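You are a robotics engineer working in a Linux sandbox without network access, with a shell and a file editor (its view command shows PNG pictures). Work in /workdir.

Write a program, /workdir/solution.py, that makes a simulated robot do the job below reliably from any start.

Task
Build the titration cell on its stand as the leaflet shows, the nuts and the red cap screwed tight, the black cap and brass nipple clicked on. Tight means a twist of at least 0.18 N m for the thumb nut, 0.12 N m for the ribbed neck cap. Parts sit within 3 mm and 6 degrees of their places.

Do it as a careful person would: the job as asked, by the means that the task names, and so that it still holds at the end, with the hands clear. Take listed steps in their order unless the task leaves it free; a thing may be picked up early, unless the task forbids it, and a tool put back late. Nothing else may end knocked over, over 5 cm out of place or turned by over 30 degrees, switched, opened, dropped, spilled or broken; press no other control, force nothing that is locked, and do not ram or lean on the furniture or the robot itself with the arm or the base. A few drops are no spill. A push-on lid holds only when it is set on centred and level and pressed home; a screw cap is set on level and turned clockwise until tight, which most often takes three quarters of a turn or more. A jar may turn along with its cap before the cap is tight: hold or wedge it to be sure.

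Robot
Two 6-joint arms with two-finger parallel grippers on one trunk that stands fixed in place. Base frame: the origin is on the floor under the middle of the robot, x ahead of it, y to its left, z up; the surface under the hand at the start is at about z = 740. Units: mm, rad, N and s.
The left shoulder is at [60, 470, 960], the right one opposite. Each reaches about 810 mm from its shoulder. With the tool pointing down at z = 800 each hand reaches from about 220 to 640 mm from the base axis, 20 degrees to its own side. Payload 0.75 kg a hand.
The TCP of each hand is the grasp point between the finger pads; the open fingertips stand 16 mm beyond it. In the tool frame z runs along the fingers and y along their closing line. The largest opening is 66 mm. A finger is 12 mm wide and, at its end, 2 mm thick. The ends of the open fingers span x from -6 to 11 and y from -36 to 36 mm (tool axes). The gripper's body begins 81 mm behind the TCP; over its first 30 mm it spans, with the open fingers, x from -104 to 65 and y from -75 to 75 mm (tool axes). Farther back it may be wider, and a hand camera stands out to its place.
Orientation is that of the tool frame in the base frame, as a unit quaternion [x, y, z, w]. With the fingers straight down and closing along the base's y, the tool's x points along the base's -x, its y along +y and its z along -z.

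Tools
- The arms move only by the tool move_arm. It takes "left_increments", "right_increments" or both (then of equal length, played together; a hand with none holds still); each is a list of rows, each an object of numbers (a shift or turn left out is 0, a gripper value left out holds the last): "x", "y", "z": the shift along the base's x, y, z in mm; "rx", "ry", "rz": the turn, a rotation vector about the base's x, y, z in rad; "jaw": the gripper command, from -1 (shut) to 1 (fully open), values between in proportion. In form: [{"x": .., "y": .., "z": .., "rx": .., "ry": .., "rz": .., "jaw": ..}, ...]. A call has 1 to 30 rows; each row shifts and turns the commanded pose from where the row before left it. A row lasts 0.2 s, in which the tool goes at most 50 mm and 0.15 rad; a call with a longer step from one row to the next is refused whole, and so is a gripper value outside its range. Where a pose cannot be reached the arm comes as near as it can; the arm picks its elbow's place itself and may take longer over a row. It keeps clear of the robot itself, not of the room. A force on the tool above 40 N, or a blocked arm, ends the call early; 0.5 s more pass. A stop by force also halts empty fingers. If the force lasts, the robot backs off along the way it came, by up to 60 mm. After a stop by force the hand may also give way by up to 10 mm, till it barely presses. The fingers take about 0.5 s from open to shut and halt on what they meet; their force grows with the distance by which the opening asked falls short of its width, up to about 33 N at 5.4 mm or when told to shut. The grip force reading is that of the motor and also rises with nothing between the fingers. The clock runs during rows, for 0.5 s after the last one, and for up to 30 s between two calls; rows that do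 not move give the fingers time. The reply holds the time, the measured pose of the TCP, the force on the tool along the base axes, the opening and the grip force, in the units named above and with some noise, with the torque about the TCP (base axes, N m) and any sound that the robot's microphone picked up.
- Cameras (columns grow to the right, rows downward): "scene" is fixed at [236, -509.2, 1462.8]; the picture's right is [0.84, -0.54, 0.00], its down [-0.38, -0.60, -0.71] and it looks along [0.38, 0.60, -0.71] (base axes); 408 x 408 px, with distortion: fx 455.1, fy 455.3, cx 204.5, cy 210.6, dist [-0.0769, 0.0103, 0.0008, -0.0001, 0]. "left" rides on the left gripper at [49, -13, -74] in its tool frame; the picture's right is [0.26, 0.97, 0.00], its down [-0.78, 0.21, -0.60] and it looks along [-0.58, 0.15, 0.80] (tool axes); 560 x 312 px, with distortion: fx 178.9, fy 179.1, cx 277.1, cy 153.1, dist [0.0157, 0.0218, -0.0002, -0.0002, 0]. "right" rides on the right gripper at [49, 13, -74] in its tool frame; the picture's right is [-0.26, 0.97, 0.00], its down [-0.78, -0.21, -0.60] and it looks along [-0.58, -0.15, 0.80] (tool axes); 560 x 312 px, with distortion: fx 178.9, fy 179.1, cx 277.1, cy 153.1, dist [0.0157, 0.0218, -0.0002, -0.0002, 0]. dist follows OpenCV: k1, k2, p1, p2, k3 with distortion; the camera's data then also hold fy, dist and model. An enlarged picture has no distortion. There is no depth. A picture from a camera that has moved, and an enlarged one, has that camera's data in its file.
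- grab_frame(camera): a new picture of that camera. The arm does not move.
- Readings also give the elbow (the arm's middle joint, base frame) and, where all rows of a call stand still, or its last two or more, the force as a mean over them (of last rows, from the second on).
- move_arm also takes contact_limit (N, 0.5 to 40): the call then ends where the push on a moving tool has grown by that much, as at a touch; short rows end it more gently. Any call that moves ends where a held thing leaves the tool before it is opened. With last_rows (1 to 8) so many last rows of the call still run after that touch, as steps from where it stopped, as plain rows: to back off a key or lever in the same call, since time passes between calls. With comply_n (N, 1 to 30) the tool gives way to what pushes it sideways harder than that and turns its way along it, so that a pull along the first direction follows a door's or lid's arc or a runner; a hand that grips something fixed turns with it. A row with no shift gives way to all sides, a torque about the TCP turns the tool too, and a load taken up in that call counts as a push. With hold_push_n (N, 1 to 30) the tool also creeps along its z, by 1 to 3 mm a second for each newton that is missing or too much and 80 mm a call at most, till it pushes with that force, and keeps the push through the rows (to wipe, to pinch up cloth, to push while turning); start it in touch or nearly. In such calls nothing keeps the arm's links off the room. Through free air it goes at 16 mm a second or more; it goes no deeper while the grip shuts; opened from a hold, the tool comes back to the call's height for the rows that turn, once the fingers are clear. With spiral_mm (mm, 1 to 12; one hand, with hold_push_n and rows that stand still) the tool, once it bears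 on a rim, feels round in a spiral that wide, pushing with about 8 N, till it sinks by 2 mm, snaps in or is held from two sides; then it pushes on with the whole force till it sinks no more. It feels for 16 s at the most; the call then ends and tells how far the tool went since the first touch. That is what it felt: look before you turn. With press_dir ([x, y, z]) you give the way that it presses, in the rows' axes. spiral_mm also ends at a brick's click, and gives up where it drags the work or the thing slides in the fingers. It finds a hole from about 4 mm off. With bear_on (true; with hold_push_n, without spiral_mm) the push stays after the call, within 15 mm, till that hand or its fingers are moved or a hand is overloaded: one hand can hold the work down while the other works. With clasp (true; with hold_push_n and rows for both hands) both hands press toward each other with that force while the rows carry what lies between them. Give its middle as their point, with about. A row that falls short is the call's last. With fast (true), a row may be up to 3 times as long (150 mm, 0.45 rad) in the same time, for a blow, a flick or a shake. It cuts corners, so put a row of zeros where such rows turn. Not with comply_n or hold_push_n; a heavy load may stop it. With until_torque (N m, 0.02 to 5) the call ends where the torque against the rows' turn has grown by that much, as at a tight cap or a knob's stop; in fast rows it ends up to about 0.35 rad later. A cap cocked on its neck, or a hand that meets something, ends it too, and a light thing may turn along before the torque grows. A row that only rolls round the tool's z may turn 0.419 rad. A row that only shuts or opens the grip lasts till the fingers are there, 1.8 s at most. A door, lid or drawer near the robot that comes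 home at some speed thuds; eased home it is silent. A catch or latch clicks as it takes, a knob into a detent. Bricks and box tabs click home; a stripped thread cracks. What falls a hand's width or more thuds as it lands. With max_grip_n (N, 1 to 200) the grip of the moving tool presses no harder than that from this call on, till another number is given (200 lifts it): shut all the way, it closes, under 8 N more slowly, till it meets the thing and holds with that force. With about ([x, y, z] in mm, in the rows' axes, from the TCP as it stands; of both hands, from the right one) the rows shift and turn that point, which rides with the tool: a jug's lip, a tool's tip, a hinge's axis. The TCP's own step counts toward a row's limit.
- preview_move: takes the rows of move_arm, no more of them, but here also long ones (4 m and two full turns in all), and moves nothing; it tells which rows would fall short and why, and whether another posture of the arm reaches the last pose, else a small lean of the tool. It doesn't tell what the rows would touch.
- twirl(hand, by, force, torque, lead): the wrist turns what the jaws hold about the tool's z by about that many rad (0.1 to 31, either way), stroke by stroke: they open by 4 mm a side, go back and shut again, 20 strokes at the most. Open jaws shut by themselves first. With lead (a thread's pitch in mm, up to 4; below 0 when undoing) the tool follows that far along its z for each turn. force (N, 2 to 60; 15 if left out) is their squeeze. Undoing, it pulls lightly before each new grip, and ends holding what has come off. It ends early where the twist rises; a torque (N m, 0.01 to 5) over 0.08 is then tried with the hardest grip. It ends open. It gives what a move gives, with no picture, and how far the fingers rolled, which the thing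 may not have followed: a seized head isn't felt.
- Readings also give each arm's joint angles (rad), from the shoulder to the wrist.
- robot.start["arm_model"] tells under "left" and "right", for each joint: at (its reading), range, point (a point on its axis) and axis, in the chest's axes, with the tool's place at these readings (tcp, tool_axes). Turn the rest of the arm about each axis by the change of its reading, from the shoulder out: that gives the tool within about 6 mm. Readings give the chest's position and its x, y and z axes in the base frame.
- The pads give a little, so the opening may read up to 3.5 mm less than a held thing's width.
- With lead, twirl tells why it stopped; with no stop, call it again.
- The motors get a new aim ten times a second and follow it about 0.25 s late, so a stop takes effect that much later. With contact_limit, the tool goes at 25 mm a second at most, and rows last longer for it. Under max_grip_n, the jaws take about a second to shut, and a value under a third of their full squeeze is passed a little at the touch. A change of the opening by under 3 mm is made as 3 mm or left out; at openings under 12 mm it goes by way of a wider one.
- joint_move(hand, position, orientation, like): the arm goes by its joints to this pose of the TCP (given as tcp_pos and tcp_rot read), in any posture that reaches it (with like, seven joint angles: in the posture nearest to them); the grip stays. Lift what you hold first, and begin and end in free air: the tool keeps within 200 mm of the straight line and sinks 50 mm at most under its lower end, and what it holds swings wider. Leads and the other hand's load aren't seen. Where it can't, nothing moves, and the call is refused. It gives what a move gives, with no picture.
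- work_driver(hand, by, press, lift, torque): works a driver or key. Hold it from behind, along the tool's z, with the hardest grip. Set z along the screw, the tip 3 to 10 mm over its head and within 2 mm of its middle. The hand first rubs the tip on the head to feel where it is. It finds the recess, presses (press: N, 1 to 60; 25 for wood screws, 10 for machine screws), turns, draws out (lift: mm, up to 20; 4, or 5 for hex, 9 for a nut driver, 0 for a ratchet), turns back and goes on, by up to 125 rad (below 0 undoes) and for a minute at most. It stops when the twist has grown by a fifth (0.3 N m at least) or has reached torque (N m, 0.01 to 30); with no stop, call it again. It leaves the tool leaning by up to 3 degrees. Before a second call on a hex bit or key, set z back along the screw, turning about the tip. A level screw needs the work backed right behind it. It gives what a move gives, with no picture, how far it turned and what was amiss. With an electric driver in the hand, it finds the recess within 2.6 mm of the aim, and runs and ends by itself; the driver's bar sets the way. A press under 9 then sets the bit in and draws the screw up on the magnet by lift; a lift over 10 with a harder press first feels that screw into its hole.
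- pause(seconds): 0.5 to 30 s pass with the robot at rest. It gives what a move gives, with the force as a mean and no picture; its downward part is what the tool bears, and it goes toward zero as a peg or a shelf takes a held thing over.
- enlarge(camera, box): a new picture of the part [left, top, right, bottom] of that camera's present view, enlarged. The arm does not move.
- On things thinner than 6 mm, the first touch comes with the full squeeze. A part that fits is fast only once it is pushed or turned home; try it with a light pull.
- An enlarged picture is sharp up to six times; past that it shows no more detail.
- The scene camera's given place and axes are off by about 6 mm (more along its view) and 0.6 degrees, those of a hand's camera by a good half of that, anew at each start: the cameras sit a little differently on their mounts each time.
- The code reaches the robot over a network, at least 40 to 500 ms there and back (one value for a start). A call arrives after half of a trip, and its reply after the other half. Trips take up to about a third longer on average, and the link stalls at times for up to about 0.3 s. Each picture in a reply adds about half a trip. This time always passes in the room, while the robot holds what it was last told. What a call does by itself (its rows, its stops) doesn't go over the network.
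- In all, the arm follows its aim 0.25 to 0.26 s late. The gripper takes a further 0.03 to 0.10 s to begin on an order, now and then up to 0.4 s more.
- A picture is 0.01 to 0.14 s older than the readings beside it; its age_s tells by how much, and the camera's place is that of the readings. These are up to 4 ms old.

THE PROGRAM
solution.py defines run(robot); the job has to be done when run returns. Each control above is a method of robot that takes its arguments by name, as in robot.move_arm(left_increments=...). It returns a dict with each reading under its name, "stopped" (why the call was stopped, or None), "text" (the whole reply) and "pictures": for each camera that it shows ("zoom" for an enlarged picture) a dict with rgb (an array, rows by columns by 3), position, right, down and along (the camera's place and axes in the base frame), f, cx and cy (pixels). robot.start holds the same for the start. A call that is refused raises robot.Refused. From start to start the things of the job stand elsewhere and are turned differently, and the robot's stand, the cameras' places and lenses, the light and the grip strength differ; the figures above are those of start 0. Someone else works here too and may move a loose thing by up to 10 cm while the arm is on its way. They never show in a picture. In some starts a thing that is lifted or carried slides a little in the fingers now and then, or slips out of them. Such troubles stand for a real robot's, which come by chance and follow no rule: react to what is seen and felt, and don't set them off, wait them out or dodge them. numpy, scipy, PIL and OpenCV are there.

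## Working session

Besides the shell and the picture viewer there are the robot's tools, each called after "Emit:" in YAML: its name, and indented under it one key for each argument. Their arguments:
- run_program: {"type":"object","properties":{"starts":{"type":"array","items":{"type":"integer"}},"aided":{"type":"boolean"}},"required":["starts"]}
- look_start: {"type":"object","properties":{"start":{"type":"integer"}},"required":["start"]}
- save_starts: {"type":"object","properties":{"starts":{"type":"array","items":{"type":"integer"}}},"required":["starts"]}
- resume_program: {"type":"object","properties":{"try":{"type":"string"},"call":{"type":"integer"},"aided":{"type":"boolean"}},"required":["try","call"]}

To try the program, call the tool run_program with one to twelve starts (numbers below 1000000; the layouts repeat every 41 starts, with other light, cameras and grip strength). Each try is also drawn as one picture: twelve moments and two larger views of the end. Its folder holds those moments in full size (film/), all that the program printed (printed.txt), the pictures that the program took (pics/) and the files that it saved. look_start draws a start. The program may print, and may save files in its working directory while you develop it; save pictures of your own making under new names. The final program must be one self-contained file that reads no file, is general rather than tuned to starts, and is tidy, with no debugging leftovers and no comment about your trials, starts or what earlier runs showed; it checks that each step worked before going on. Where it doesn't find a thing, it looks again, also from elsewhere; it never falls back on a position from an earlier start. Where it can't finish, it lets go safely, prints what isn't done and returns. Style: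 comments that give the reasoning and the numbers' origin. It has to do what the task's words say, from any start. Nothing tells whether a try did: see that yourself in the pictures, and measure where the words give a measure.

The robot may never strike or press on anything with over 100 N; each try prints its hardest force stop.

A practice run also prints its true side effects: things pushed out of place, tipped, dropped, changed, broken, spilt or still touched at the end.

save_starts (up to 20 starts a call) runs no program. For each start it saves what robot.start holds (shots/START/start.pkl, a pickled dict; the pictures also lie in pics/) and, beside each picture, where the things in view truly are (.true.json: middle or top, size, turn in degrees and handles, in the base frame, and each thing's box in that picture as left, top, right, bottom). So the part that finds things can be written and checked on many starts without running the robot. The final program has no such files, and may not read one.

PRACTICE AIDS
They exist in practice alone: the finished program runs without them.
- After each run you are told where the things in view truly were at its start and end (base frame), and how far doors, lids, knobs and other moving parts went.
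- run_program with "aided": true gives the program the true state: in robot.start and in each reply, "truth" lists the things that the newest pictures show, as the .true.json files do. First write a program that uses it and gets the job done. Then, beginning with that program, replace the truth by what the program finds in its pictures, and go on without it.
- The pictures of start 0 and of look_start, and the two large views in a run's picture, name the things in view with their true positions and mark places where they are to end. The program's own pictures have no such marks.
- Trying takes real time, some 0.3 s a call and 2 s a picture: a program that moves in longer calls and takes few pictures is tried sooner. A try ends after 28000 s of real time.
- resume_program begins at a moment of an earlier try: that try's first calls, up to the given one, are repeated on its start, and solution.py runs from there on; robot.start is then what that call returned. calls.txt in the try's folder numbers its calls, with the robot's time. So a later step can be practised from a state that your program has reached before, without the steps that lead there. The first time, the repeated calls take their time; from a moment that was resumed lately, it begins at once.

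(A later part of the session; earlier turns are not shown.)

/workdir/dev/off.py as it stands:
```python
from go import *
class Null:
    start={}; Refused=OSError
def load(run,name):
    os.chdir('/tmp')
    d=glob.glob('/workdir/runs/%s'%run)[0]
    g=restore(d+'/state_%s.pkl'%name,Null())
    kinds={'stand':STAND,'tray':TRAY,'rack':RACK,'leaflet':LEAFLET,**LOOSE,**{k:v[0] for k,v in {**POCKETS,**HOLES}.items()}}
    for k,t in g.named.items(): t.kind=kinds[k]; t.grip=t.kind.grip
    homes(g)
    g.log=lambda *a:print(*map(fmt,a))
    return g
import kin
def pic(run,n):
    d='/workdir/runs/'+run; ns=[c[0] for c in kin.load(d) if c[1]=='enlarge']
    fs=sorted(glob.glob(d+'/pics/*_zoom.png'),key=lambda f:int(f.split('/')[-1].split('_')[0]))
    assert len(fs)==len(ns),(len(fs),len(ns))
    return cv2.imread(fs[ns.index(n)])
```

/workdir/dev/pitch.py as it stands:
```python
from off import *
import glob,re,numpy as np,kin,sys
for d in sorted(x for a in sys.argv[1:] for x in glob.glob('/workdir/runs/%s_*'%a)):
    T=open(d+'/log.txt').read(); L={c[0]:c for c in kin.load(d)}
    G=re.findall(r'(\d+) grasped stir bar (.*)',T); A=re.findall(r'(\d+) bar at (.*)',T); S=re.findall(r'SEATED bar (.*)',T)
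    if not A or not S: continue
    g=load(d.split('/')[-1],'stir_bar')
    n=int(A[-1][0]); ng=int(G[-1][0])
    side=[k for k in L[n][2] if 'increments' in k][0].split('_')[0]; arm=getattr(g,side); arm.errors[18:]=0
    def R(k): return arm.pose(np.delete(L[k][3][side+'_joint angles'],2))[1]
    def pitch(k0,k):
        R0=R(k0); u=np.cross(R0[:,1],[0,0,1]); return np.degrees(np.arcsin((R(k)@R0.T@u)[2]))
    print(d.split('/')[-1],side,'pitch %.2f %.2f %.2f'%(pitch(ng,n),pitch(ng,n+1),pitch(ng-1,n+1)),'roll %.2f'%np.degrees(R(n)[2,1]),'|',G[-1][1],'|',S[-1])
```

Emit:
run_program:
  starts: [233,274,315,356,397]

```text
start 233: the program ran to its end; ended at 473 s after 268 calls; force stops 0; side effects: none; picture: runs/091_start233/film.png
truly, at the start (base frame, mm): cell stand middle [496.0, 84.0, 813.0], turned -108.0 degrees; cell cup middle [604.0, 238.0, 777.0], turned -94.0 degrees; cell gasket middle [392.0, 235.0, 745.0], turned -94.0 degrees; cell head middle [484.0, 397.0, 754.0], turned -73.0 degrees; spacer middle [469.0, -107.0, 784.0], turned -128.0 degrees; spacer middle [435.0, -151.0, 784.0], turned -128.0 degrees; small stir bar middle [402.0, -194.0, 756.0], turned -128.0 degrees; joint sleeve middle [425.0, -74.0, 754.0], turned -128.0 degrees; joint sleeve middle [392.0, -117.0, 754.0], turned -128.0 degrees; joint sleeve middle [358.0, -161.0, 754.0], turned -128.0 degrees; septum plug middle [325.0, -204.0, 751.0], turned -128.0 degrees; generator electrode middle [573.0, -104.0, 806.0], turned -89.0 degrees; indicator electrode middle [575.0, -204.0, 810.0], turned -89.0 degrees; gas inlet middle [572.0, -54.0, 807.0], turned -89.0 degrees; bead tube middle [574.0, -154.0, 848.0], turned -89.0 degrees; vent stopper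 middle [368.0, -238.0, 754.0], turned -128.0 degrees
truly, at the end (base frame, mm): cell stand middle [415.0, 92.0, 813.0], turned -106.0 degrees; cell cup middle [414.0, 92.0, 817.0], turned -73.0 degrees; cell gasket middle [392.0, 235.0, 745.0], turned -94.0 degrees; cell head middle [484.0, 397.0, 754.0], turned -73.0 degrees; spacer middle [431.0, 145.0, 820.0], turned -86.0 degrees; spacer middle [399.0, 40.0, 820.0], turned -151.0 degrees; small stir bar middle [413.0, 86.0, 788.0], turned 155.0 degrees; joint sleeve middle [424.0, -74.0, 754.0], turned -128.0 degrees; joint sleeve middle [391.0, -118.0, 754.0], turned -128.0 degrees; joint sleeve middle [357.0, -161.0, 754.0], turned -128.0 degrees; septum plug middle [324.0, -205.0, 751.0], turned -128.0 degrees; generator electrode middle [573.0, -104.0, 806.0], turned -89.0 degrees; indicator electrode middle [575.0, -204.0, 810.0], turned -89.0 degrees; gas inlet middle [572.0, -54.0, 807.0], turned -89.0 degrees; bead tube middle [574.0, -154.0, 848.0], turned -89.0 degrees; vent stopper middle [367.0, -238.0, 754.0], turned -128.0 degrees
stopped after stir bar

start 274: the program ran to its end; ended at 539 s after 266 calls; force stops 0; side effects: none; picture: runs/091_start274/film.png
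truly, at the start (base frame, mm): cell stand middle [497.0, 84.0, 813.0], turned -108.0 degrees; cell cup middle [604.0, 238.0, 777.0], turned -94.0 degrees; cell gasket middle [392.0, 235.0, 745.0], turned -94.0 degrees; cell head middle [484.0, 396.0, 754.0], turned -73.0 degrees; spacer middle [469.0, -107.0, 784.0], turned -128.0 degrees; spacer middle [435.0, -151.0, 784.0], turned -128.0 degrees; small stir bar middle [402.0, -194.0, 756.0], turned -128.0 degrees; joint sleeve middle [425.0, -74.0, 754.0], turned -128.0 degrees; joint sleeve middle [392.0, -117.0, 754.0], turned -128.0 degrees; joint sleeve middle [358.0, -161.0, 754.0], turned -128.0 degrees; septum plug middle [325.0, -204.0, 751.0], turned -128.0 degrees; generator electrode middle [573.0, -104.0, 806.0], turned -89.0 degrees; indicator electrode middle [575.0, -204.0, 810.0], turned -89.0 degrees; gas inlet middle [572.0, -54.0, 807.0], turned -89.0 degrees; bead tube middle [574.0, -154.0, 848.0], turned -89.0 degrees; vent stopper middle [368.0, -238.0, 754.0], turned -128.0 degrees
truly, at the end (base frame, mm): cell stand middle [409.0, 90.0, 813.0], turned -106.0 degrees; cell cup middle [408.0, 89.0, 817.0], turned -175.0 degrees; cell gasket middle [392.0, 235.0, 745.0], turned -94.0 degrees; cell head middle [484.0, 396.0, 754.0], turned -73.0 degrees; spacer middle [424.0, 142.0, 820.0], turned -86.0 degrees; spacer middle [394.0, 37.0, 820.0], turned -137.0 degrees; small stir bar middle [408.0, 88.0, 788.0], turned 164.0 degrees; joint sleeve middle [425.0, -74.0, 754.0], turned -128.0 degrees; joint sleeve middle [391.0, -118.0, 754.0], turned -128.0 degrees; joint sleeve middle [358.0, -161.0, 754.0], turned -128.0 degrees; septum plug middle [324.0, -205.0, 751.0], turned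 -128.0 degrees; generator electrode middle [573.0, -104.0, 806.0], turned -89.0 degrees; indicator electrode middle [575.0, -204.0, 810.0], turned -89.0 degrees; gas inlet middle [572.0, -54.0, 807.0], turned -89.0 degrees; bead tube middle [574.0, -154.0, 848.0], turned -89.0 degrees; vent stopper middle [368.0, -238.0, 754.0], turned -128.0 degrees
stopped after stir bar

start 315: the program ran to its end; ended at 436 s after 258 calls; force stops 0; side effects: none; picture: runs/091_start315/film.png
truly, at the start (base frame, mm): cell stand middle [497.0, 84.0, 813.0], turned -108.0 degrees; cell cup middle [604.0, 238.0, 777.0], turned -94.0 degrees; cell gasket middle [392.0, 235.0, 745.0], turned -94.0 degrees; cell head middle [484.0, 396.0, 754.0], turned -73.0 degrees; spacer middle [469.0, -107.0, 784.0], turned -128.0 degrees; spacer middle [435.0, -151.0, 784.0], turned -128.0 degrees; small stir bar middle [402.0, -194.0, 756.0], turned -128.0 degrees; joint sleeve middle [425.0, -74.0, 754.0], turned -128.0 degrees; joint sleeve middle [392.0, -117.0, 754.0], turned -128.0 degrees; joint sleeve middle [358.0, -161.0, 754.0], turned -128.0 degrees; septum plug middle [325.0, -204.0, 751.0], turned -128.0 degrees; generator electrode middle [573.0, -104.0, 806.0], turned -89.0 degrees; indicator electrode middle [575.0, -204.0, 810.0], turned -89.0 degrees; gas inlet middle [572.0, -54.0, 807.0], turned -89.0 degrees; bead tube middle [574.0, -154.0, 848.0], turned -89.0 degrees; vent stopper middle [368.0, -238.0, 754.0], turned -128.0 degrees
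truly, at the end (base frame, mm): cell stand middle [411.0, 91.0, 813.0], turned -108.0 degrees; cell cup middle [410.0, 90.0, 817.0], turned -78.0 degrees; cell gasket middle [392.0, 235.0, 745.0], turned -94.0 degrees; cell head middle [484.0, 396.0, 754.0], turned -73.0 degrees; spacer middle [428.0, 143.0, 820.0], turned -86.0 degrees; spacer middle [394.0, 39.0, 820.0], turned -150.0 degrees; small stir bar middle [410.0, 90.0, 788.0], turned 162.0 degrees; joint sleeve middle [425.0, -71.0, 754.0], turned -127.0 degrees; joint sleeve middle [392.0, -115.0, 754.0], turned -127.0 degrees; joint sleeve middle [359.0, -159.0, 754.0], turned -127.0 degrees; septum plug middle [326.0, -203.0, 751.0], turned -127.0 degrees; generator electrode middle [573.0, -104.0, 806.0], turned -89.0 degrees; indicator electrode middle [575.0, -204.0, 810.0], turned -89.0 degrees; gas inlet middle [572.0, -54.0, 807.0], turned -89.0 degrees; bead tube middle [574.0, -154.0, 848.0], turned -89.0 degrees; vent stopper middle [370.0, -236.0, 754.0], turned -127.0 degrees
stopped after stir bar

start 356: the program ran to its end; ended at 578 s after 321 calls; force stops 0; side effects: none; picture: runs/091_start356/film.png
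truly, at the start (base frame, mm): cell stand middle [497.0, 84.0, 813.0], turned -108.0 degrees; cell cup middle [604.0, 238.0, 777.0], turned -94.0 degrees; cell gasket middle [392.0, 235.0, 745.0], turned -94.0 degrees; cell head middle [484.0, 396.0, 754.0], turned -73.0 degrees; spacer middle [469.0, -107.0, 784.0], turned -128.0 degrees; spacer middle [435.0, -151.0, 784.0], turned -128.0 degrees; small stir bar middle [402.0, -194.0, 756.0], turned -128.0 degrees; joint sleeve middle [425.0, -74.0, 754.0], turned -128.0 degrees; joint sleeve middle [392.0, -117.0, 754.0], turned -128.0 degrees; joint sleeve middle [358.0, -161.0, 754.0], turned -128.0 degrees; septum plug middle [325.0, -204.0, 751.0], turned -128.0 degrees; generator electrode middle [573.0, -104.0, 806.0], turned -89.0 degrees; indicator electrode middle [575.0, -204.0, 810.0], turned -89.0 degrees; gas inlet middle [572.0, -54.0, 807.0], turned -89.0 degrees; bead tube middle [574.0, -154.0, 848.0], turned -89.0 degrees; vent stopper middle [368.0, -238.0, 754.0], turned -128.0 degrees
truly, at the end (base frame, mm): cell stand middle [409.0, 91.0, 813.0], turned -107.0 degrees; cell cup middle [408.0, 91.0, 817.0], turned -75.0 degrees; cell gasket middle [392.0, 235.0, 745.0], turned -94.0 degrees; cell head middle [484.0, 396.0, 754.0], turned -73.0 degrees; spacer middle [424.0, 143.0, 820.0], turned -77.0 degrees; spacer middle [392.0, 39.0, 820.0], turned -137.0 degrees; small stir bar middle [407.0, 90.0, 788.0], turned 163.0 degrees; joint sleeve middle [424.0, -74.0, 754.0], turned -128.0 degrees; joint sleeve middle [390.0, -117.0, 754.0], turned -128.0 degrees; joint sleeve middle [357.0, -161.0, 754.0], turned -128.0 degrees; septum plug middle [323.0, -204.0, 751.0], turned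 -128.0 degrees; generator electrode middle [573.0, -104.0, 806.0], turned -89.0 degrees; indicator electrode middle [575.0, -204.0, 810.0], turned -89.0 degrees; gas inlet middle [572.0, -54.0, 807.0], turned -89.0 degrees; bead tube middle [574.0, -154.0, 848.0], turned -89.0 degrees; vent stopper middle [365.0, -238.0, 754.0], turned -128.0 degrees
stopped after stir bar

start 397: the program ran to its end; ended at 452 s after 260 calls; force stops 0; side effects: none; picture: runs/091_start397/film.png
truly, at the start (base frame, mm): cell stand middle [497.0, 84.0, 813.0], turned -108.0 degrees; cell cup middle [604.0, 238.0, 777.0], turned -94.0 degrees; cell gasket middle [392.0, 235.0, 745.0], turned -94.0 degrees; cell head middle [484.0, 396.0, 754.0], turned -73.0 degrees; spacer middle [469.0, -107.0, 784.0], turned -128.0 degrees; spacer middle [435.0, -151.0, 784.0], turned -128.0 degrees; small stir bar middle [402.0, -194.0, 756.0], turned -128.0 degrees; joint sleeve middle [425.0, -74.0, 754.0], turned -128.0 degrees; joint sleeve middle [392.0, -117.0, 754.0], turned -128.0 degrees; joint sleeve middle [358.0, -161.0, 754.0], turned -128.0 degrees; septum plug middle [325.0, -204.0, 751.0], turned -128.0 degrees; generator electrode middle [573.0, -104.0, 806.0], turned -89.0 degrees; indicator electrode middle [575.0, -204.0, 810.0], turned -89.0 degrees; gas inlet middle [572.0, -54.0, 807.0], turned -89.0 degrees; bead tube middle [574.0, -154.0, 848.0], turned -89.0 degrees; vent stopper middle [368.0, -238.0, 754.0], turned -128.0 degrees
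truly, at the end (base frame, mm): cell stand middle [416.0, 93.0, 813.0], turned -106.0 degrees; cell cup middle [416.0, 94.0, 817.0], turned -72.0 degrees; cell gasket middle [392.0, 235.0, 745.0], turned -94.0 degrees; cell head middle [484.0, 396.0, 754.0], turned -73.0 degrees; spacer middle [432.0, 146.0, 820.0], turned -86.0 degrees; spacer middle [401.0, 41.0, 820.0], turned -151.0 degrees; small stir bar middle [416.0, 94.0, 788.0], turned 164.0 degrees; joint sleeve middle [424.0, -74.0, 754.0], turned -128.0 degrees; joint sleeve middle [390.0, -117.0, 754.0], turned -128.0 degrees; joint sleeve middle [357.0, -161.0, 754.0], turned -128.0 degrees; septum plug middle [323.0, -204.0, 751.0], turned -128.0 degrees; generator electrode middle [573.0, -104.0, 806.0], turned -89.0 degrees; indicator electrode middle [575.0, -204.0, 810.0], turned -89.0 degrees; gas inlet middle [572.0, -54.0, 807.0], turned -89.0 degrees; bead tube middle [574.0, -154.0, 848.0], turned -89.0 degrees; vent stopper middle [366.0, -238.0, 754.0], turned -128.0 degrees
stopped after stir bar
```

```bash
cd /workdir; for d in runs/091_*; do echo $d; grep -E "grasped stir bar|bar at|SEATED bar" $d/log.txt; done; cd dev; python3 pitch.py 091
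```

```text
runs/091_start233
224 grasped stir bar 6.90 8.90 [ 0.2  0.1 -0.3] [-3.8 -0.7  2. ]
250 grasped stir bar 7.30 8.90 [ 0.7 -1.6  0.4] [-3.4  7.2  1.2]
262 bar at [-0.  -0.1 43.9] [ 0.4 -0.6  1.4]
268 SEATED bar True [6.2 0.8 0. ] 8.31
runs/091_start274
217 grasped stir bar 7.10 8.90 [ 0.4 -0.1 -0.2] [-3.  -0.9  1.8]
249 grasped stir bar 7.10 8.90 [-1.  -0.8 -0. ] [-2.3  5.   1.5]
260 bar at [ 0.2  0.2 44.7] [ 0.8 -0.3  1.8]
266 SEATED bar True [1. 0. 0.] 0.14
runs/091_start315
215 grasped stir bar 7.10 8.90 [1.2 1.  0.4] [-2.  -1.9  2.2]
240 grasped stir bar 7.10 8.90 [-1.   1.3  0.3] [-2.8  5.2  1.2]
252 bar at [ 0.9  0.1 43.8] [ 1.1 -2.3  1.9]
258 SEATED bar True [1.  0.1 0. ] -0.07
runs/091_start356
269 grasped stir bar 7.30 8.90 [-0.1 -0.1 -0.6] [ 0.2 -0.   1. ]
299 grasped stir bar 7.20 8.90 [-0.4  0.6 -0.7] [-2.5  6.1  2.6]
315 bar at [-0.4 -0.5 43.8] [ 0.4 -1.   1.8]
321 SEATED bar True [ 0.6 -0.4  0. ] -0.83
runs/091_start397
216 grasped stir bar 7.30 8.90 [ 0.  -0.3 -0.3] [-3.9 -1.3  2.1]
242 grasped stir bar 7.30 8.90 [-0.5  0.5 -0.5] [-3.4  7.4  1.3]
254 bar at [-0.3 -0.2 43.3] [-0.8 -0.4  1.8]
260 SEATED bar True [-0.3  0.2  0. ] -0.79
091_start233 left pitch 0.11 -0.07 -0.15 roll 0.13 | 7.30 8.90 [ 0.7 -1.6  0.4] [-3.4  7.2  1.2] | True [6.2 0.8 0. ] 8.31
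091_start274 left pitch -0.08 0.01 0.01 roll 0.07 | 7.10 8.90 [-1.  -0.8 -0. ] [-2.3  5.   1.5] | True [1. 0. 0.] 0.14
091_start315 left pitch -0.07 -0.04 0.06 roll 0.10 | 7.10 8.90 [-1.   1.3  0.3] [-2.8  5.2  1.2] | True [1.  0.1 0. ] -0.07
091_start356 left pitch -0.04 -0.29 0.06 roll 0.10 | 7.20 8.90 [-0.4  0.6 -0.7] [-2.5  6.1  2.6] | True [ 0.6 -0.4  0. ] -0.83
091_start397 left pitch -0.14 0.01 -0.33 roll 0.01 | 7.30 8.90 [-0.5  0.5 -0.5] [-3.4  7.4  1.3] | True [-0.3  0.2  0. ] -0.79
```

```bash
cd /workdir; cat src/20_parts.py; sed -n 1,271p src/40_arm.py
```

```text
def skin(solid, step):
    """Points about `step` apart on a solid's surface."""
    found = []
    if isinstance(solid, Lathe):
        for corner, side in zip(solid.profile, solid.sides):
            for r, z in np.linspace(corner, corner + side, 2 + int(norm(side) / step))[1:]:
                a = np.linspace(0, 2 * np.pi, 1 + int(2 * np.pi * r / step), endpoint=False)
                found.append(solid.at + np.c_[r * np.cos(a), r * np.sin(a), z + 0 * a])
        return np.vstack(found)
    for triangle in solid.corners[solid.mesh.simplices]:
        n = 1 + int(2 * norm(triangle - triangle[[1, 2, 0]]).max() / step)
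        found.append(np.array([(i, j, n - i - j) for i in range(n + 1) for j in range(n + 1 - i)]) / n @ triangle)
    P = np.vstack(found)
    return np.vstack([solid.corners, P[np.unique((P // step).astype(int), axis=0, return_index=True)[1]]])


# ----------------------------------------------------------------------------
# The parts. Their sizes were measured by fitting outlines to enlarged pictures.
# A part's origin lies on its axis, in the face that bears it when it is fitted.
# ----------------------------------------------------------------------------

TABLE = 740.0


class Grip:
    """Where the fingers take a thing.

    band: the heights between which they may hold it.  width: its thickness there.
    at: the upright line that they close on.  wall: or the radius of a wall round
    that line.  end: 1 if they can only come from its top, -1 if from its bottom or side.
    """

    def __init__(self, band, width, at=(0, 0), wall=0.0, end=0):
        self.band, self.width, self.at, self.wall, self.end = band, width, at, wall, end

    def places(self, R):
        """For a hand turned so in the thing's axes, where it has the middle of its
        pads (x = 3.5) on the line and their lowest corner at the foot of the band.
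        The tips go well past the line; short of it they squeeze a round thing out."""
        low, high = self.band
        middle, past, cos, sin = (low + min(high, low + 16)) / 2, 8, -R[2, 2], norm(R[:2, 2])
        if self.end * cos < -0.05 or (self.wall and abs(cos) < 0.6):
            return []      # the rest of the thing is in a finger's way
        if cos > 0.5:
            past = max((middle - low - 5 * sin) / cos, 4.5)
            middle = low + 5 * sin + past * cos
        return [[*self.at, middle] - R @ [3.5, y, 16 - past] for y in {self.wall, -self.wall}]


class Kind:
    """What is alike in all things of one sort.

    colour: what catches the eye on it, if anything does.  patch: the middle and
    radius of that, if it is not the whole.  keyed: its turn about z matters.
    bold: how strong its edges are against those of most things.  spare: a grip
    for when it has fallen so that no hand gets to the first one.
    """

    def __init__(self, solids, grip=None, colour=None, patch=None, keyed=False, bold=1.0, spare=None):
        self.solids, self.grip, self.colour, self.keyed, self.bold = solids, grip, colour, keyed, bold
        self.grips = [grip, spare] if spare else [grip]
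        self.skin = np.vstack([skin(s, 3 + np.ptp(s.corners[:, 0]) / 30) for s in solids])
        self.foot, self.top = self.skin[:, 2].min(), self.skin[:, 2].max()
        self.radius = norm(self.skin[:, :2]).max()
        self.patch = np.array(patch or (0, 0, (self.foot + self.top) / 2, self.radius))

    def rests(self):
        """The turns in which it can lie on a level top: upright, on its side, upside
        down. On an end it stays only if it may lean by 11 degrees without toppling."""
        if self.keyed:
            return [np.eye(3)]
        outline = np.c_[norm(self.skin[:, :2]), self.skin[:, 2] - self.skin[:, 2].mean()].round(2)
        hull, faces = ConvexHull(np.vstack([outline, outline * [-1, 1]])), []
        for ends, (out, up, offset) in zip(hull.points[hull.simplices], hull.equations):
            along = ends @ [up, -out]
            faces.append((min(-along.min(), along.max()) / -offset, np.arctan2(out, -up)))
        side = max(face for face in faces if 1 < face[1] < 2.1)[1]
        ends = [abs(angle) for margin, angle in faces if margin > 0.2 and abs(np.sin(angle)) < 0.01]
        return [ry(angle) for angle in sorted([side, *ends])]

    def leans(self):
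        """First guesses for how it lies when it is propped up on something."""
        return [np.eye(3)] if self.keyed else [ry(angle * DEG) for angle in range(10, 180, 20)]


def tube(bore, outside, low, high, **options):
    return Lathe([(bore, low), (outside, low), (outside, high), (bore, high)], **options)


def rod(*outline, **options):
    """A solid through these (radius, height) corners, from the bottom up."""
    return Lathe([(0, outline[0][1]), *outline, (0, outline[-1][1])], **options)


def mark(radius, height, x, y):
    """A circle that shows on a face."""
    return Lathe([(0, height - 0.1), (radius, height), (0, height)], (x, y, 0), glass=True)


# Colours as View.tints measures them against the bench top.
BLACK, BLUE, BRASS = (0.05, -0.03, -0.42), (-0.39, 0.54, -0.3), (0.27, -0.72, -0.18)
GREEN, ORANGE, RED = (-0.65, -0.45, -0.33), (0.63, -1.0, -0.12), (1.05, 0.0, -0.25)
PALE_BLUE, TAN, YELLOW = (-0.19, 0.28, -0.16), (0.18, -0.32, -0.11), (0.24, -1.22, -0.17)

PORTS = {"green": (-16.5, -16.5), "yellow": (16.5, 16.5), "blue": (-16.5, 16.5)}
NECK = (16.5, -16.5)
POSTS = ((-55, 0), (55, 0))

STAND = Kind([Block((-74.9, -64.8, 0), (74.9, 64.8, 40), rounding=3.8),
              Lathe([(26.53, 40), (33.8, 40), (33.8, 52), (28.45, 52), (26.53, 50)])]
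             + [rod((3.95, 40), (3.95, 144.7), (2.8, 147), at=(*at, 0)) for at in POSTS],
             Grip((43, 52), 7.3, wall=30.15), BLACK, (0, 0, 47, 40), keyed=True)
TRAY = Kind([Block((-105.4, -52.4, 0), (110, 47.9, 10))], None, PALE_BLUE, (0, 0, 10, 70), keyed=True)
RACK = Kind([Block((-105, -20, 78), (105, 20, 89.7)), Block((-105, -35, 0), (105, 35, 7)),
             Block((-105, -20, 7), (-97, 20, 78)), Block((97, -20, 7), (105, 20, 78))],
            None, YELLOW, (75, 0, 102, 12), keyed=True)      # its patch is the indicator in it
LEAFLET = Kind([Block((0, -211, 0), (3, 211, 303))], keyed=True)

HEAD = Kind([Block((-37, -37, 0), (37, 37, 14)), Block((37, -17, 0), (71, 17, 14)),
             Block((-71, -17, 0), (-37, 17, 14)), tube(5.3, 7.5, 14, 28, at=(*NECK, 0), plain=(0,))]
            + [mark(4.6, 14, *at) for at in POSTS]
            + [mark(r, 14, *at) for at in PORTS.values() for r in (8.63, 14.45)],
            Grip((16.5, 28), 15.5, at=NECK), YELLOW, (*PORTS["yellow"], 14, 18), keyed=True)
CUP = Kind([Lathe([(0, 0), (25, 0), (25, 16), (33, 28), (33, 74.6), (31, 74.6), (31, 29), (23, 17), (23, 3), (0, 3)],
                  glass=True, plain=(2, 3, 5, 6, 7, 8), lines=[(33, z) for z in (34.5, 46.5, 58.5)])],
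           Grip((62, 74.6), 3.5, wall=32, end=1), bold=0.85, spare=Grip((0, 14), 52, end=-1))
GASKET = Kind([Lathe([(35.2, -6), (37.4, -6), (37.4, 3.9), (30.2, 3.9), (30.2, 0), (35.2, 0)])],
              Grip((-0.3, 3.9), 7.2, wall=33.8), ORANGE, (0, 0, 0, 45), bold=1.2)
SPACER = Kind([Lathe([(4.4, 0), (8.95, 0), (8.95, 79.3), (6.2, 79.3), (4.4, 77)])], Grip((52, 75), 17.8),
              patch=(0, 0, 40, 24))
STIR_BAR = Kind([rod((2.2, 0), (3.85, 1.3), (4.45, 4), (4.45, 21), (3.85, 23.7), (2.2, 25), plain=(3, 4))],
                Grip((8, 17), 8.9), patch=(0, 0, 12.5, 9))
NUT = Kind([Lathe([(4.32, 0), (7.8, 0), (7.8, 5), (13.7, 5), (13.7, 15.9), (4.32, 15.9)])],
           Grip((3.5, 15.7), 27.6), BLACK)
SEPTUM = Kind([rod((3.4, -9.15), (4.44, -8.2), (4.44, 0), (7.32, 0), (7.32, 5.7))],
              Grip((0, 5.7), 14.6), TAN, bold=0.9)
RED_CAP = Kind([Lathe([(8.3, 0), (12.42, 0), (12.42, 19.75), (4.4, 19.75), (4.4, 16.3), (8.3, 16.3)])],
               Grip((6, 19.7), 24.8), RED)
SLEEVE = Kind([Lathe([(5.65, -12.1), (7.1, -12.1), (8.23, -11.07), (8.23, 0), (10.46, 0), (10.46, 8.85), (7.2, 8.85),
                      (5.65, 7.35)])], Grip((1.5, 8.8), 20.9))
GAS_INLET = Kind([rod((8.8, 0), (8.8, 19.8), (3.85, 19.8), (3.85, 26.7), (2.8, 27.9)),
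                  rod((2.6, -74.1), (2.6, -25.6), (5.3, -22), (5.3, 0))], Grip((6, 19.7), 17.7), GREEN, (0, 0, 10, 11))
INDICATOR = Kind([rod((8.88, 0), (8.88, 23.75), (3.9, 23.75), (3.9, 30.7), (2.9, 31.9)),
                  rod((3.6, -72.1), (5.15, -70.7), (5.15, 0), glass=True)],
                 Grip((8, 23.7), 17.8), YELLOW, (0, 0, 12, 11))
GENERATOR = Kind([Lathe([(0, 0), (9.38, 0), (9.38, 26.9), (6.2, 26.9), (5, 25.7), (5, 14), (0, 14)],
                        lines=[(9.38, 13.1)]),
                  rod((3.3, -74.4), (5.19, -72.9), (5.19, 0), glass=True)],
                 Grip((10, 26.9), 18.8), BLUE, (0, 0, 13, 11))
NIPPLE = Kind([Lathe([(4.2, 0), (7.35, 0), (7.35, 12.9), (2.8, 12.9), (2.8, 21.5), (2.25, 24.8), (0, 24.8), (0, 9),
                      (4.2, 9)], plain=(4,), lines=[(7.35, 9.05)])], Grip((3, 12.7), 15), BRASS)
BLACK_CAP = Kind([Lathe([(4.2, 0), (7.97, 0), (7.97, 14.9), (6, 17), (0, 17), (0, 9), (4.2, 9)],
                        lines=[(7.97, 8.6)])], Grip((3.5, 14.9), 15.9), BLACK)
BEAD_TUBE = Kind([rod((3.7, -11.3), (4.7, -10.6), (4.7, 0), (8.15, 0), (10.45, 3.8), (10.45, 33.9), (7.85, 37.8),
                      plain=(5, 6)), tube(5.42, 7.75, 37.8, 47.8, glass=True)],
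                 Grip((14, 32), 21), patch=(0, 0, 18, 18))
STOPPER = Kind([rod((3.9, -9.5), (4.74, -8.8), (4.74, 0), (7.85, 0), (7.85, 10.6), (6.6, 11.75))],
               Grip((2, 10.6), 15.7), bold=0.96)

# The tray's pockets, 55 mm apart and 6 deep, and the rack's holes, 50 mm apart.
POCKETS = {"first sleeve": (SLEEVE, -82.5, -27.5), "second sleeve": (SLEEVE, -27.5, -27.5),
           "third sleeve": (SLEEVE, 27.5, -27.5), "septum": (SEPTUM, 82.5, -27.5),
           "first spacer": (SPACER, -82.5, 27.5), "second spacer": (SPACER, -27.5, 27.5),
           "stir bar": (STIR_BAR, 27.5, 27.5), "stopper": (STOPPER, 82.5, 27.5)}
HOLES = {"gas inlet": (GAS_INLET, -75), "generator": (GENERATOR, -25),
         "bead tube": (BEAD_TUBE, 25), "indicator": (INDICATOR, 75)}
# In the order of the search: what has been found is not taken for something smaller.
LOOSE = {"head": HEAD, "gasket": GASKET, "red cap": RED_CAP, "first nut": NUT, "second nut": NUT,
         "black cap": BLACK_CAP, "nipple": NIPPLE, "cup": CUP}

# The gripper in the tool's axes, carved from pictures of it. A finger's y
# counts from its inner face.
FINGER = Hull([(x, y, z) for z, xs, ys in (
    (16, (-1.5, 8.5), (0, 2)), (0, (-8, 12.5), (0, 8.5)), (-30, (-21, 22), (2, 22)),
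    (-48, (-28, 30), (4, 25.5)), (-70, (-21, 22), (5, 27))) for x in xs for y in ys])
PALM = [Hull([(i * x, j * y, z) for x, y in ((22, 75), (38, 30)) for i in (1, -1) for j in (1, -1)
              for z in (-70, -106)]),
        Block((-38, -32, -200), (38, 32, -106), drawn=False),
        Block((-104, -30, -150), (-38, 30, -92), drawn=False),
        Block((40, -24, -92), (63, 24, -68), drawn=False)]
FINGER_SKIN = np.vstack([(P := skin(FINGER, 2.5))[P[:, 2] > -5], (P := skin(FINGER, 6))[P[:, 2] <= -5]])
PALM_SKIN = np.vstack([skin(solid, 9) for solid in PALM])
LINK = rod((45, -45), (45, 345), drawn=False)


# ----------------------------------------------------------------------------
# The arms.
# ----------------------------------------------------------------------------

# Link lengths and the upper arm's crook, as they follow from the joints'
# points in robot.start["arm_model"].
UPPER_ARM, FOREARM, HAND, CROOK = 305.85, 300.0, 199.8, 0.19597
OPENING = 66.0

# How far the real hand may be from the readings. The task's "2 to 6 degrees"
# are mostly fixed offsets of the joints, above all of the wrist's rolls; then come
# bending under the arm's weight (rad per N m) and the shoulder's place and lean.
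ARM_SPREAD = [0.03, 0.03, 0.03, 0.045, 0.035, 0.045] + [0, 3e-4, 5e-4, 5e-3, 5e-3, 0] + [2, 2, 2, 0.004, 0.004, 0]
# What that model leaves over; it is new after about 100 mm of travel.
SLACK_SPREAD = [0.25] * 3 + [0.0015] * 3

# A joint stops short of its aim: it sags (rad per N m of weight), and its
# friction holds it back against the way it moves (rad, and rad per N m).
# These are first guesses; Arm.lag learns the rest from the readings.
SAG = np.array([0, -2.4, -1.3, -15, 0, 0]) / 1000
DRAG = np.array([2.6, 7.0, 7.5, 2.0, 3.0, 3.0]) / 1000
LOAD_DRAG = np.array([0, 1.2, 0, 0, 0, 0]) / 1000
# The joints' stiffness (N m per rad), from their lag while the hand presses.
STIFFNESS = np.array([180, 250, 550, 25, 40, 19])


class Arm:
    """Steers the real hand, not the command, and is the frame of that hand."""
    parent = None
    rides_on = Frame.rides_on
    point = Frame.point

    def __init__(self, robot, belief, side):
        self.robot, self.side, self.sign = robot, side, 1 if side == "right" else -1
        model = robot.start["arm_model"][side]
        self.shoulder = np.add(model["point"][1], robot.start["chest position"])
        self.limits = np.delete(model["range"], 2, 0)      # the third joint is a dummy
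        # Near a straight wrist its two rolls race each other, and the hand strays
        # from its readings by degrees. The wrist is therefore kept bent one way.
        self.limits[4, 0] = 0.31
        self.q = np.delete(model["at"], 2)
        self.gap, self.force = robot.start[side + "_finger_gap"], np.zeros(3)
        self.errors = np.zeros(len(ARM_SPREAD) + len(SLACK_SPREAD))
        belief.enlist(self, ARM_SPREAD + SLACK_SPREAD)
        self.way, self.lag = np.ones(6), np.zeros((2, 6))
        self.aim = self.command = self.other = None
        self.held = 0.0      # the opening with which it holds a thing
        self.shut = self.snapped = False

    # --- kinematics ---

    def chain(self, q):
        """The hand's pose, and each joint's axis and a point on it."""
        swung = rz(self.sign * q[0])
        elbow = self.shoulder + swung @ ry(q[1] + CROOK)[:, 2] * UPPER_ARM
        fore = swung @ ry(q[1] + q[2])
        wrist = elbow + fore[:, 2] * FOREARM
        rolled = fore @ rz(self.sign * q[3])
        R = rolled @ ry(q[4]) @ rz(self.sign * q[5])
        axes = np.array([self.sign * EZ, swung[:, 1], swung[:, 1],
                         self.sign * fore[:, 2], rolled[:, 1], self.sign * R[:, 2]])
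        pivots = np.array([self.shoulder, self.shoulder, elbow, wrist, wrist, wrist])
        return wrist + R[:, 2] * HAND, R, axes, pivots

    def rates(self, q):
        p, _, axes, pivots = self.chain(q)
        return np.vstack([np.cross(axes, p - pivots).T, axes.T])

    def weight(self, q):
        """Torque of the arm's weight at each joint (N m), from rough masses (kg)."""
        _, R, axes, pivots = self.chain(q)
        shoulder, elbow, wrist = pivots[1:4]
        places = np.array([(shoulder + elbow) / 2, (elbow + wrist) / 2, wrist, wrist + 80 * R[:, 2]])
        masses = np.array([1.2, 1.0, 0.4, 0.9]) * (np.arange(6)[:, None] <= [1, 2, 3, 5])
        moments = masses @ places - masses.sum(1)[:, None] * pivots
        return -9.81e-3 * (moments[:, 1] * axes[:, 0] - moments[:, 0] * axes[:, 1])

    def bent(self, q):
        return q + self.errors[:6] + self.errors[6:12] * self.weight(q)

    def pose(self, q=None):
        """Where the real hand is at these readings."""
        p, R, _, _ = self.chain(self.bent(self.q if q is None else q))
        W, e = turn(self.errors[15:18]), self.errors
        return self.shoulder + W @ (p - self.shoulder) + e[12:15] + e[18:21], turn(e[21:]) @ W @ R

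    def solve(self, p, R):
        """The readings at which the real hand has this pose; None if out of reach."""
        W, e = turn(self.errors[15:18]), self.errors
        R = W.T @ turn(-e[21:]) @ R
        wrist = (p - e[12:15] - e[18:21] - self.shoulder) @ W - R[:, 2] * HAND
        cos = (wrist @ wrist - UPPER_ARM ** 2 - FOREARM ** 2) / (2 * UPPER_ARM * FOREARM)
        # Nearly straight, the elbow answers a mm with a degree; folded up, the
        # hand comes too near the upper arm and the trunk.
        if not -0.75 < cos < 0.985:
            return None
        bend = np.arccos(cos)
        rise = (np.arctan2(norm(wrist[:2]), wrist[2])
                - np.arctan2(FOREARM * np.sin(bend), UPPER_ARM + FOREARM * cos))
        M = (rz(bearing(wrist)) @ ry(rise + bend)).T @ R
        q = np.array([self.sign * bearing(wrist), rise - CROOK, bend + CROOK,
                      self.sign * bearing(M[:, 2]), lean(M), self.sign * np.arctan2(M[2, 1], -M[2, 0])])
        q = q - (self.bent(q) - q)
        return q if ((q > self.limits[:, 0] + 0.03) & (q < self.limits[:, 1] - 0.03)).all() else None

    def strain(self, q):
        """How awkward a posture is, counted like mm of clearance: a nearly straight elbow
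        or wrist, a forearm rolled over, and most of all a joint with no way left to go."""
        if q is None:
            return np.inf
        bend, spare = q[2] - CROOK, np.minimum(q - self.limits[:, 0], self.limits[:, 1] - q).min()
        return (12 * max(0, 0.65 - bend) + 10 * max(0, 0.55 - q[4]) + 0.5 * abs(q[3])
                + 80 * max(0, 0.35 - bend, 0.13 - spare))

    def jacobian(self, about):
        J = np.zeros((6, len(self.belief.cov)))
        p = self.pose()[0]
        at_hand = twist_map(p, np.eye(3), about)
        joints = at_hand @ self.rates(self.bent(self.q))
        J[:, self.states] = np.hstack([joints, joints * self.weight(self.q),
                                       twist_map(self.shoulder, np.eye(3), about), at_hand])
        return J

    def absorb(self, change):
        self.errors += change

    def bodies(self, q=None):
        """Its two fingers, its palm and its two links."""
        q = self.q if q is None else q
        (p, R), joints = self.pose(q), self.chain(self.bent(q))[3][1:4]
        return ([Body([FINGER], p + s * R[:, 1] * self.gap / 2, R * [1, s, 1]) for s in (1, -1)] + [Body(PALM, p, R)]
                + [Body([LINK], a, swing(EZ, unit(b - a))) for a, b in zip(joints, joints[1:])])

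    def sharpened(self, q, p, R=None):
        """Joint readings come in whole mrad; a pose read with them is finer."""
        p0, R0, _, _ = self.chain(q)
        J = self.rates(q)
        A, b = [np.eye(6) / 4e-4, J[:3] / 0.08], [np.zeros(6), (p - p0) / 0.08]
        if R is not None:
            A, b = [np.eye(6) / 4e-3, J[:3] / 0.05, J[3:] / 2e-4], [b[0], (p - p0) / 0.05, rotvec(R @ R0.T) / 2e-4]
        return q + np.linalg.lstsq(np.vstack(A), np.concatenate(b), rcond=None)[0]

    def note(self, reply):
        q = self.sharpened(np.delete(reply[self.side + "_joint angles"], 2), reply[self.side + "_tcp_pos"])
        keep = np.exp(-norm(self.rates(q) @ (q - self.q) * [1, 1, 1, 200, 200, 200]) / 100)
        self.belief.fade(slice(self.states.stop - 6, self.states.stop), keep, SLACK_SPREAD)
        self.errors[18:] *= keep
        self.q, self.gap = q, reply[self.side + "_finger_gap"]
        self.force = np.array(reply.get(self.side + "_mean force", reply[self.side + "_ft_force"]))

    # --- motion ---

    def call(self, name, **arguments):
        try:
            reply = getattr(self.robot, name)(**arguments)
        except self.robot.Refused as refusal:
            raise Hitch("the robot refused a move: %s" % refusal)
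        self.note(reply)
        self.other.note(reply)
        self.snapped |= "snap" in reply["text"]
        return reply

    def lead(self, q, push=np.zeros(3)):
        """By how much the aim has to be ahead for the joints to come to q and push so.
        A goal beyond what the hand touches would not do for a push: the shoulder
        stays behind, the wrist goes on, and the push is askew."""
        weight = self.weight(q)
        return (SAG * weight + self.way * (DRAG + LOAD_DRAG * abs(weight))
                + (self.lag[0] * (1 - self.way) + self.lag[1] * (1 + self.way)) / 2
                + push @ self.rates(q)[:3] / 1000 / STIFFNESS)

    def relax(self):
        """Aims at where the hand would stay without friction, so that it neither
        presses on what it holds nor creeps when it is shaken."""
        self.way = np.zeros(6)
        self.send(self.rows([self.q + self.lead(self.q)]))

    def anchor(self):
        """Rows only add to the command, which no reading gives. A joint move to where
        the hand is makes the command known; where that fails, the reading is near it.
        An elbow that has snapped through is bent back on the way."""
        self.aim = self.q + self.lead(self.q) + max(CROOK + 0.15 - self.q[2], 0) * np.array([0, -0.5, 1, 0, -0.5, 0])
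        p, R, _, _ = self.chain(self.aim)
        try:
            failed = self.call("joint_move", hand=self.side, position=p.tolist(),
                               orientation=Rotation.from_matrix(R).as_quat().tolist(),
                               like=np.insert(self.aim, 2, 0).tolist())["stopped"]
        except Hitch:
            failed = True
        self.aim = self.q if failed else self.aim
        self.command = self.chain(self.aim)[:2]

    def rows(self, aims, most=0.13):
        """Rows through these joint aims, split to stay under 50 mm and `most` rad."""
        rows = []
        for aim in aims:
            steps = np.array([self.rates(q) @ (aim - self.aim) for q in (self.aim, (self.aim + aim) / 2, aim)])
            count = 1 + int(max(norm(steps[:, :3]).max() / 42, norm(steps[:, 3:]).max() / most))
            for q in np.linspace(self.aim, aim, count + 1)[1:]:
                (p, R, _, _), (p0, R0) = self.chain(q), self.command
                # Rounded as the robot rounds them, or the command would drift.
                shift, spin = (p - p0).round(1), (rotvec(R @ R0.T) / DEG).round(2) * DEG
                self.command = p0 + shift, turn(spin) @ R0
                rows.append(dict(zip(("x", "y", "z", "rx", "ry", "rz"), np.r_[shift, spin].tolist())))
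            self.aim = aim
        return rows

    def send(self, rows, **options):
        for first in range(0, len(rows), 30):
            reply = self.call("move_arm", **{self.side + "_increments": rows[first:first + 30]}, **options)
            reply["stopped"] = reply["stopped"] or "out of reach" in reply["text"]
            if reply["stopped"]:
                self.anchor()
                break
        if self.gap < min(0.5 * self.held, 2.5):
            self.held = 0.0
            raise Hitch("it slipped out of the %s hand" % self.side)
        return reply

    def follow(self, path, learn=0.6, jaw=None, push=np.zeros(3)):
        """Through these readings, one to a row, with friction allowed for."""
        aims, last = [], self.q
        for q in path:
            self.way = np.where(abs(q - last) > 5e-4, np.sign(q - last), self.way)
            aims.append(q + self.lead(q, push))
            last = q
        rows = self.rows(aims)
        if jaw is not None and not self.held:
            rows[0]["jaw"], self.shut = float(2 * jaw / OPENING - 1), False
        if self.send(rows)["stopped"]:
            raise Hitch("the %s arm was stopped on its way" % self.side)
        # Each aim also has some chance error, so only a share of a miss is learnt.
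        miss = learn * np.clip(path[-1] - self.q, -0.02, 0.02)
        self.lag = np.clip(self.lag + miss * (0.75 + np.outer([-0.25, 0.25], self.way)), -0.05, 0.05)

    def bear(self, q, force):
        """Pushes straight down from q."""
        return self.send(self.rows([q + self.lead(q, -force * EZ)]))

    def roll(self, to, step, **options):
        """Turns the last joint alone, `step` rad to a row; the others rest on their friction."""
        return self.send(self.rows([np.r_[self.aim[:5], self.sign * to]], step), **options)

    def joint_path(self, start, goal, step=30):
        """Evenly in the joints, about `step` mm to a row."""
        change = goal - start
        span = max(norm(self.rates((start + goal) / 2)[:3] @ change), abs(change).max() * 250)
        return list(np.linspace(start, goal, 2 + int(span / step))[1:])

    def line(self, start, goal, step=10):
        """Straight from one pose to another; None if some of it is out of reach."""
        shift, spin = goal[0] - start[0], rotvec(goal[1] @ start[1].T)
        count = 1 + int(max(norm(shift), norm(spin) * 150) / step)
        path = [self.solve(start[0] + k * shift, turn(k * spin) @ start[1])
                for k in np.arange(1, count + 1) / count]
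        return None if any(q is None for q in path) else path

    def eased(self, path):
        """The same path with its last step drawn out, so that nothing overshoots."""
        before = path[-2] if len(path) > 1 else self.q
        return path[:-1] + [before + k * (path[-1] - before) for k in (0.6, 0.9, 1)]

    def jaw(self, opening):
        self.held, self.shut = 0.0, not opening
        self.send([{"jaw": float(2 * opening / OPENING - 1)}, {}])

    def let_go(self):
        if self.shut:
            self.jaw(min(self.gap + 10, OPENING))
```

```bash
cd /workdir; sed -n '255,268p' runs/091_start233/calls.txt | cut -c1-260; tail -22 runs/091_start233/log.txt | cut -c1-200; ls runs/091_start233/pics | tail -14; cat dev/go.py | head -70
```

```text
255 453.5 s move_arm
256 453.7 s enlarge
257 454.3 s enlarge
258 455.9 s move_arm
259 457.2 s move_arm
260 458.3 s move_arm
261 459.4 s move_arm
262 460.3 s move_arm
263 461.4 s move_arm
264 463.7 s move_arm
265 467.8 s move_arm
266 469.2 s move_arm
267 472.5 s move_arm
268 472.7 s enlarge
243.132 left stir bar 0.63 [98] d [0.4 1.1 0.4] [-0.1 -0.   0. ] 0.09s
245.133 left stir bar 0.66 [100] d [0.1 0.2 0.2] [-0.1 -0.   0. ] 0.09s
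246    sink 12.0 [ 1.  -0.9  1.5] [-2.5  7.9  1.9]
247    sink 7.0 [ 0.6 -0.2  0.6] [ 1.1 -1.3  1.7]
248    sink 3.0 [-0.3  0.1 -0.2] [-2.3  7.3  0.7]
250 grasped stir bar 7.30 8.90 [ 0.7 -1.6  0.4] [-3.4  7.2  1.2]
251 lifted 7.30 [-0.9  0.  -2.2]
251 plan stir bar (9, 'left', 90)
256.134 right cup 0.71 0.69 [246 102] d [ 0.7 -0.6  0.1] [ 0.1 -0.  -0.1] 0.23s
256.135 right stir bar 0.47 [36] d [-0.6  0.2 -0.7] [-0.  0.  0.] 0.07s
257.136 left cup 0.61 0.59 [215 244] d [-0.2  0.5 -0.2] [0.  0.1 0.1] 0.23s
257.137 left stir bar 0.33 [39] d [-0.9 -3.2  1.5] [-0.6  0.2 -0.2] 0.07s
258    sink 36.0 [-0.  -0.4 -0.6] [ 1.7 -0.9  1.5]
259    sink 20.0 [-1.3 -0.5 -0.4] [-0.6  0.2  1.1]
260    sink 10.0 [-0.3 -0.7  1.6] [ 0.9 -1.5  1.6]
261    sink 4.0 [ 0.6 -0.7  0.7] [ 0.2 -0.9  1.1]
262    sink 0.0 [-0.1 -0.   0.4] [ 0.4 -0.6  1.4]
262 bar at [-0.  -0.1 43.9] [ 0.4 -0.6  1.4]
268.138 left stir bar 0.68 0.64 [ 73 631] d [-1.4 -6.5  0.3] [-0.1  0.  -8.3] 0.26s
268 SEATED bar True [6.2 0.8 0. ] 8.31
268 SAVED stir_bar call 268
268 cpu 58.28
266_zoom.json
266_zoom.png
277_zoom.json
277_zoom.png
281_zoom.json
281_zoom.png
283_zoom.json
283_zoom.png
295_zoom.json
295_zoom.png
296_zoom.json
296_zoom.png
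308_zoom.json
308_zoom.png
from harness import *
import traceback,glob,re
class Rig(Dev,Job):
    stop=None
    def save(s,name):
        Dev.save(s,name.replace(' ','_'))
        if name==s.stop: raise KeyboardInterrupt
    def work(s):
        if not hasattr(s,'done'): s.done=[]
        if not hasattr(s,'to_do'): s.to_do=[n for n in [*POCKETS,*LOOSE,*HOLES] if n not in s.done]
        if not s.done:
            s.survey(); s.done.append('survey'); s.save('survey')
        stand=s.named['stand']
        if 'stand' not in s.done:
            s.persist(stand,None,lambda: s.pull_near(stand)); s.done.append('stand'); s.save('stand')
        for step in s.steps():
            if step[1] not in s.done:
                s.fit_part(*step); s.done.append(step[1]); s.save(step[1])
        s.withdraw()
def homes(g):
    for t in g.named.values():
        if isinstance(t.home,tuple): t.home=Seat(*t.home,6 if t.home[0].name=='tray' else -t.kind.foot)
def resume(robot,run,name):
    d=glob.glob('/workdir/runs/%s'%run)[0]; n=int(re.findall(r'SAVED %s call (\d+)'%name,open(d+'/log.txt').read())[-1])
    g=restore(d+'/state_%s.pkl'%name,robot,n)
    kinds={'stand':STAND,'tray':TRAY,'rack':RACK,'leaflet':LEAFLET,**LOOSE,**{k:v[0] for k,v in {**POCKETS,**HOLES}.items()}}
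    for k,t in g.named.items(): t.kind=kinds[k]; t.grip=t.kind.grip
    homes(g)
    return g
def go(robot,stop=None,state=None):
    if state: g=resume(robot,*state)
    else: g=Rig(Log(robot))
    g.stop=stop
    if not hasattr(g,'flaws'): g.flaws=[]
    try: g.work(); print('ALL DONE',g.flaws)
    except KeyboardInterrupt: print('stopped after',stop)
    except Exception as e:
        g.log('FAILED',traceback.format_exc()); g.save('failed'); print('FAILED after',g.done[-1:],repr(e)); g.withdraw()
    g.log('cpu',time.process_time())
    return g
```

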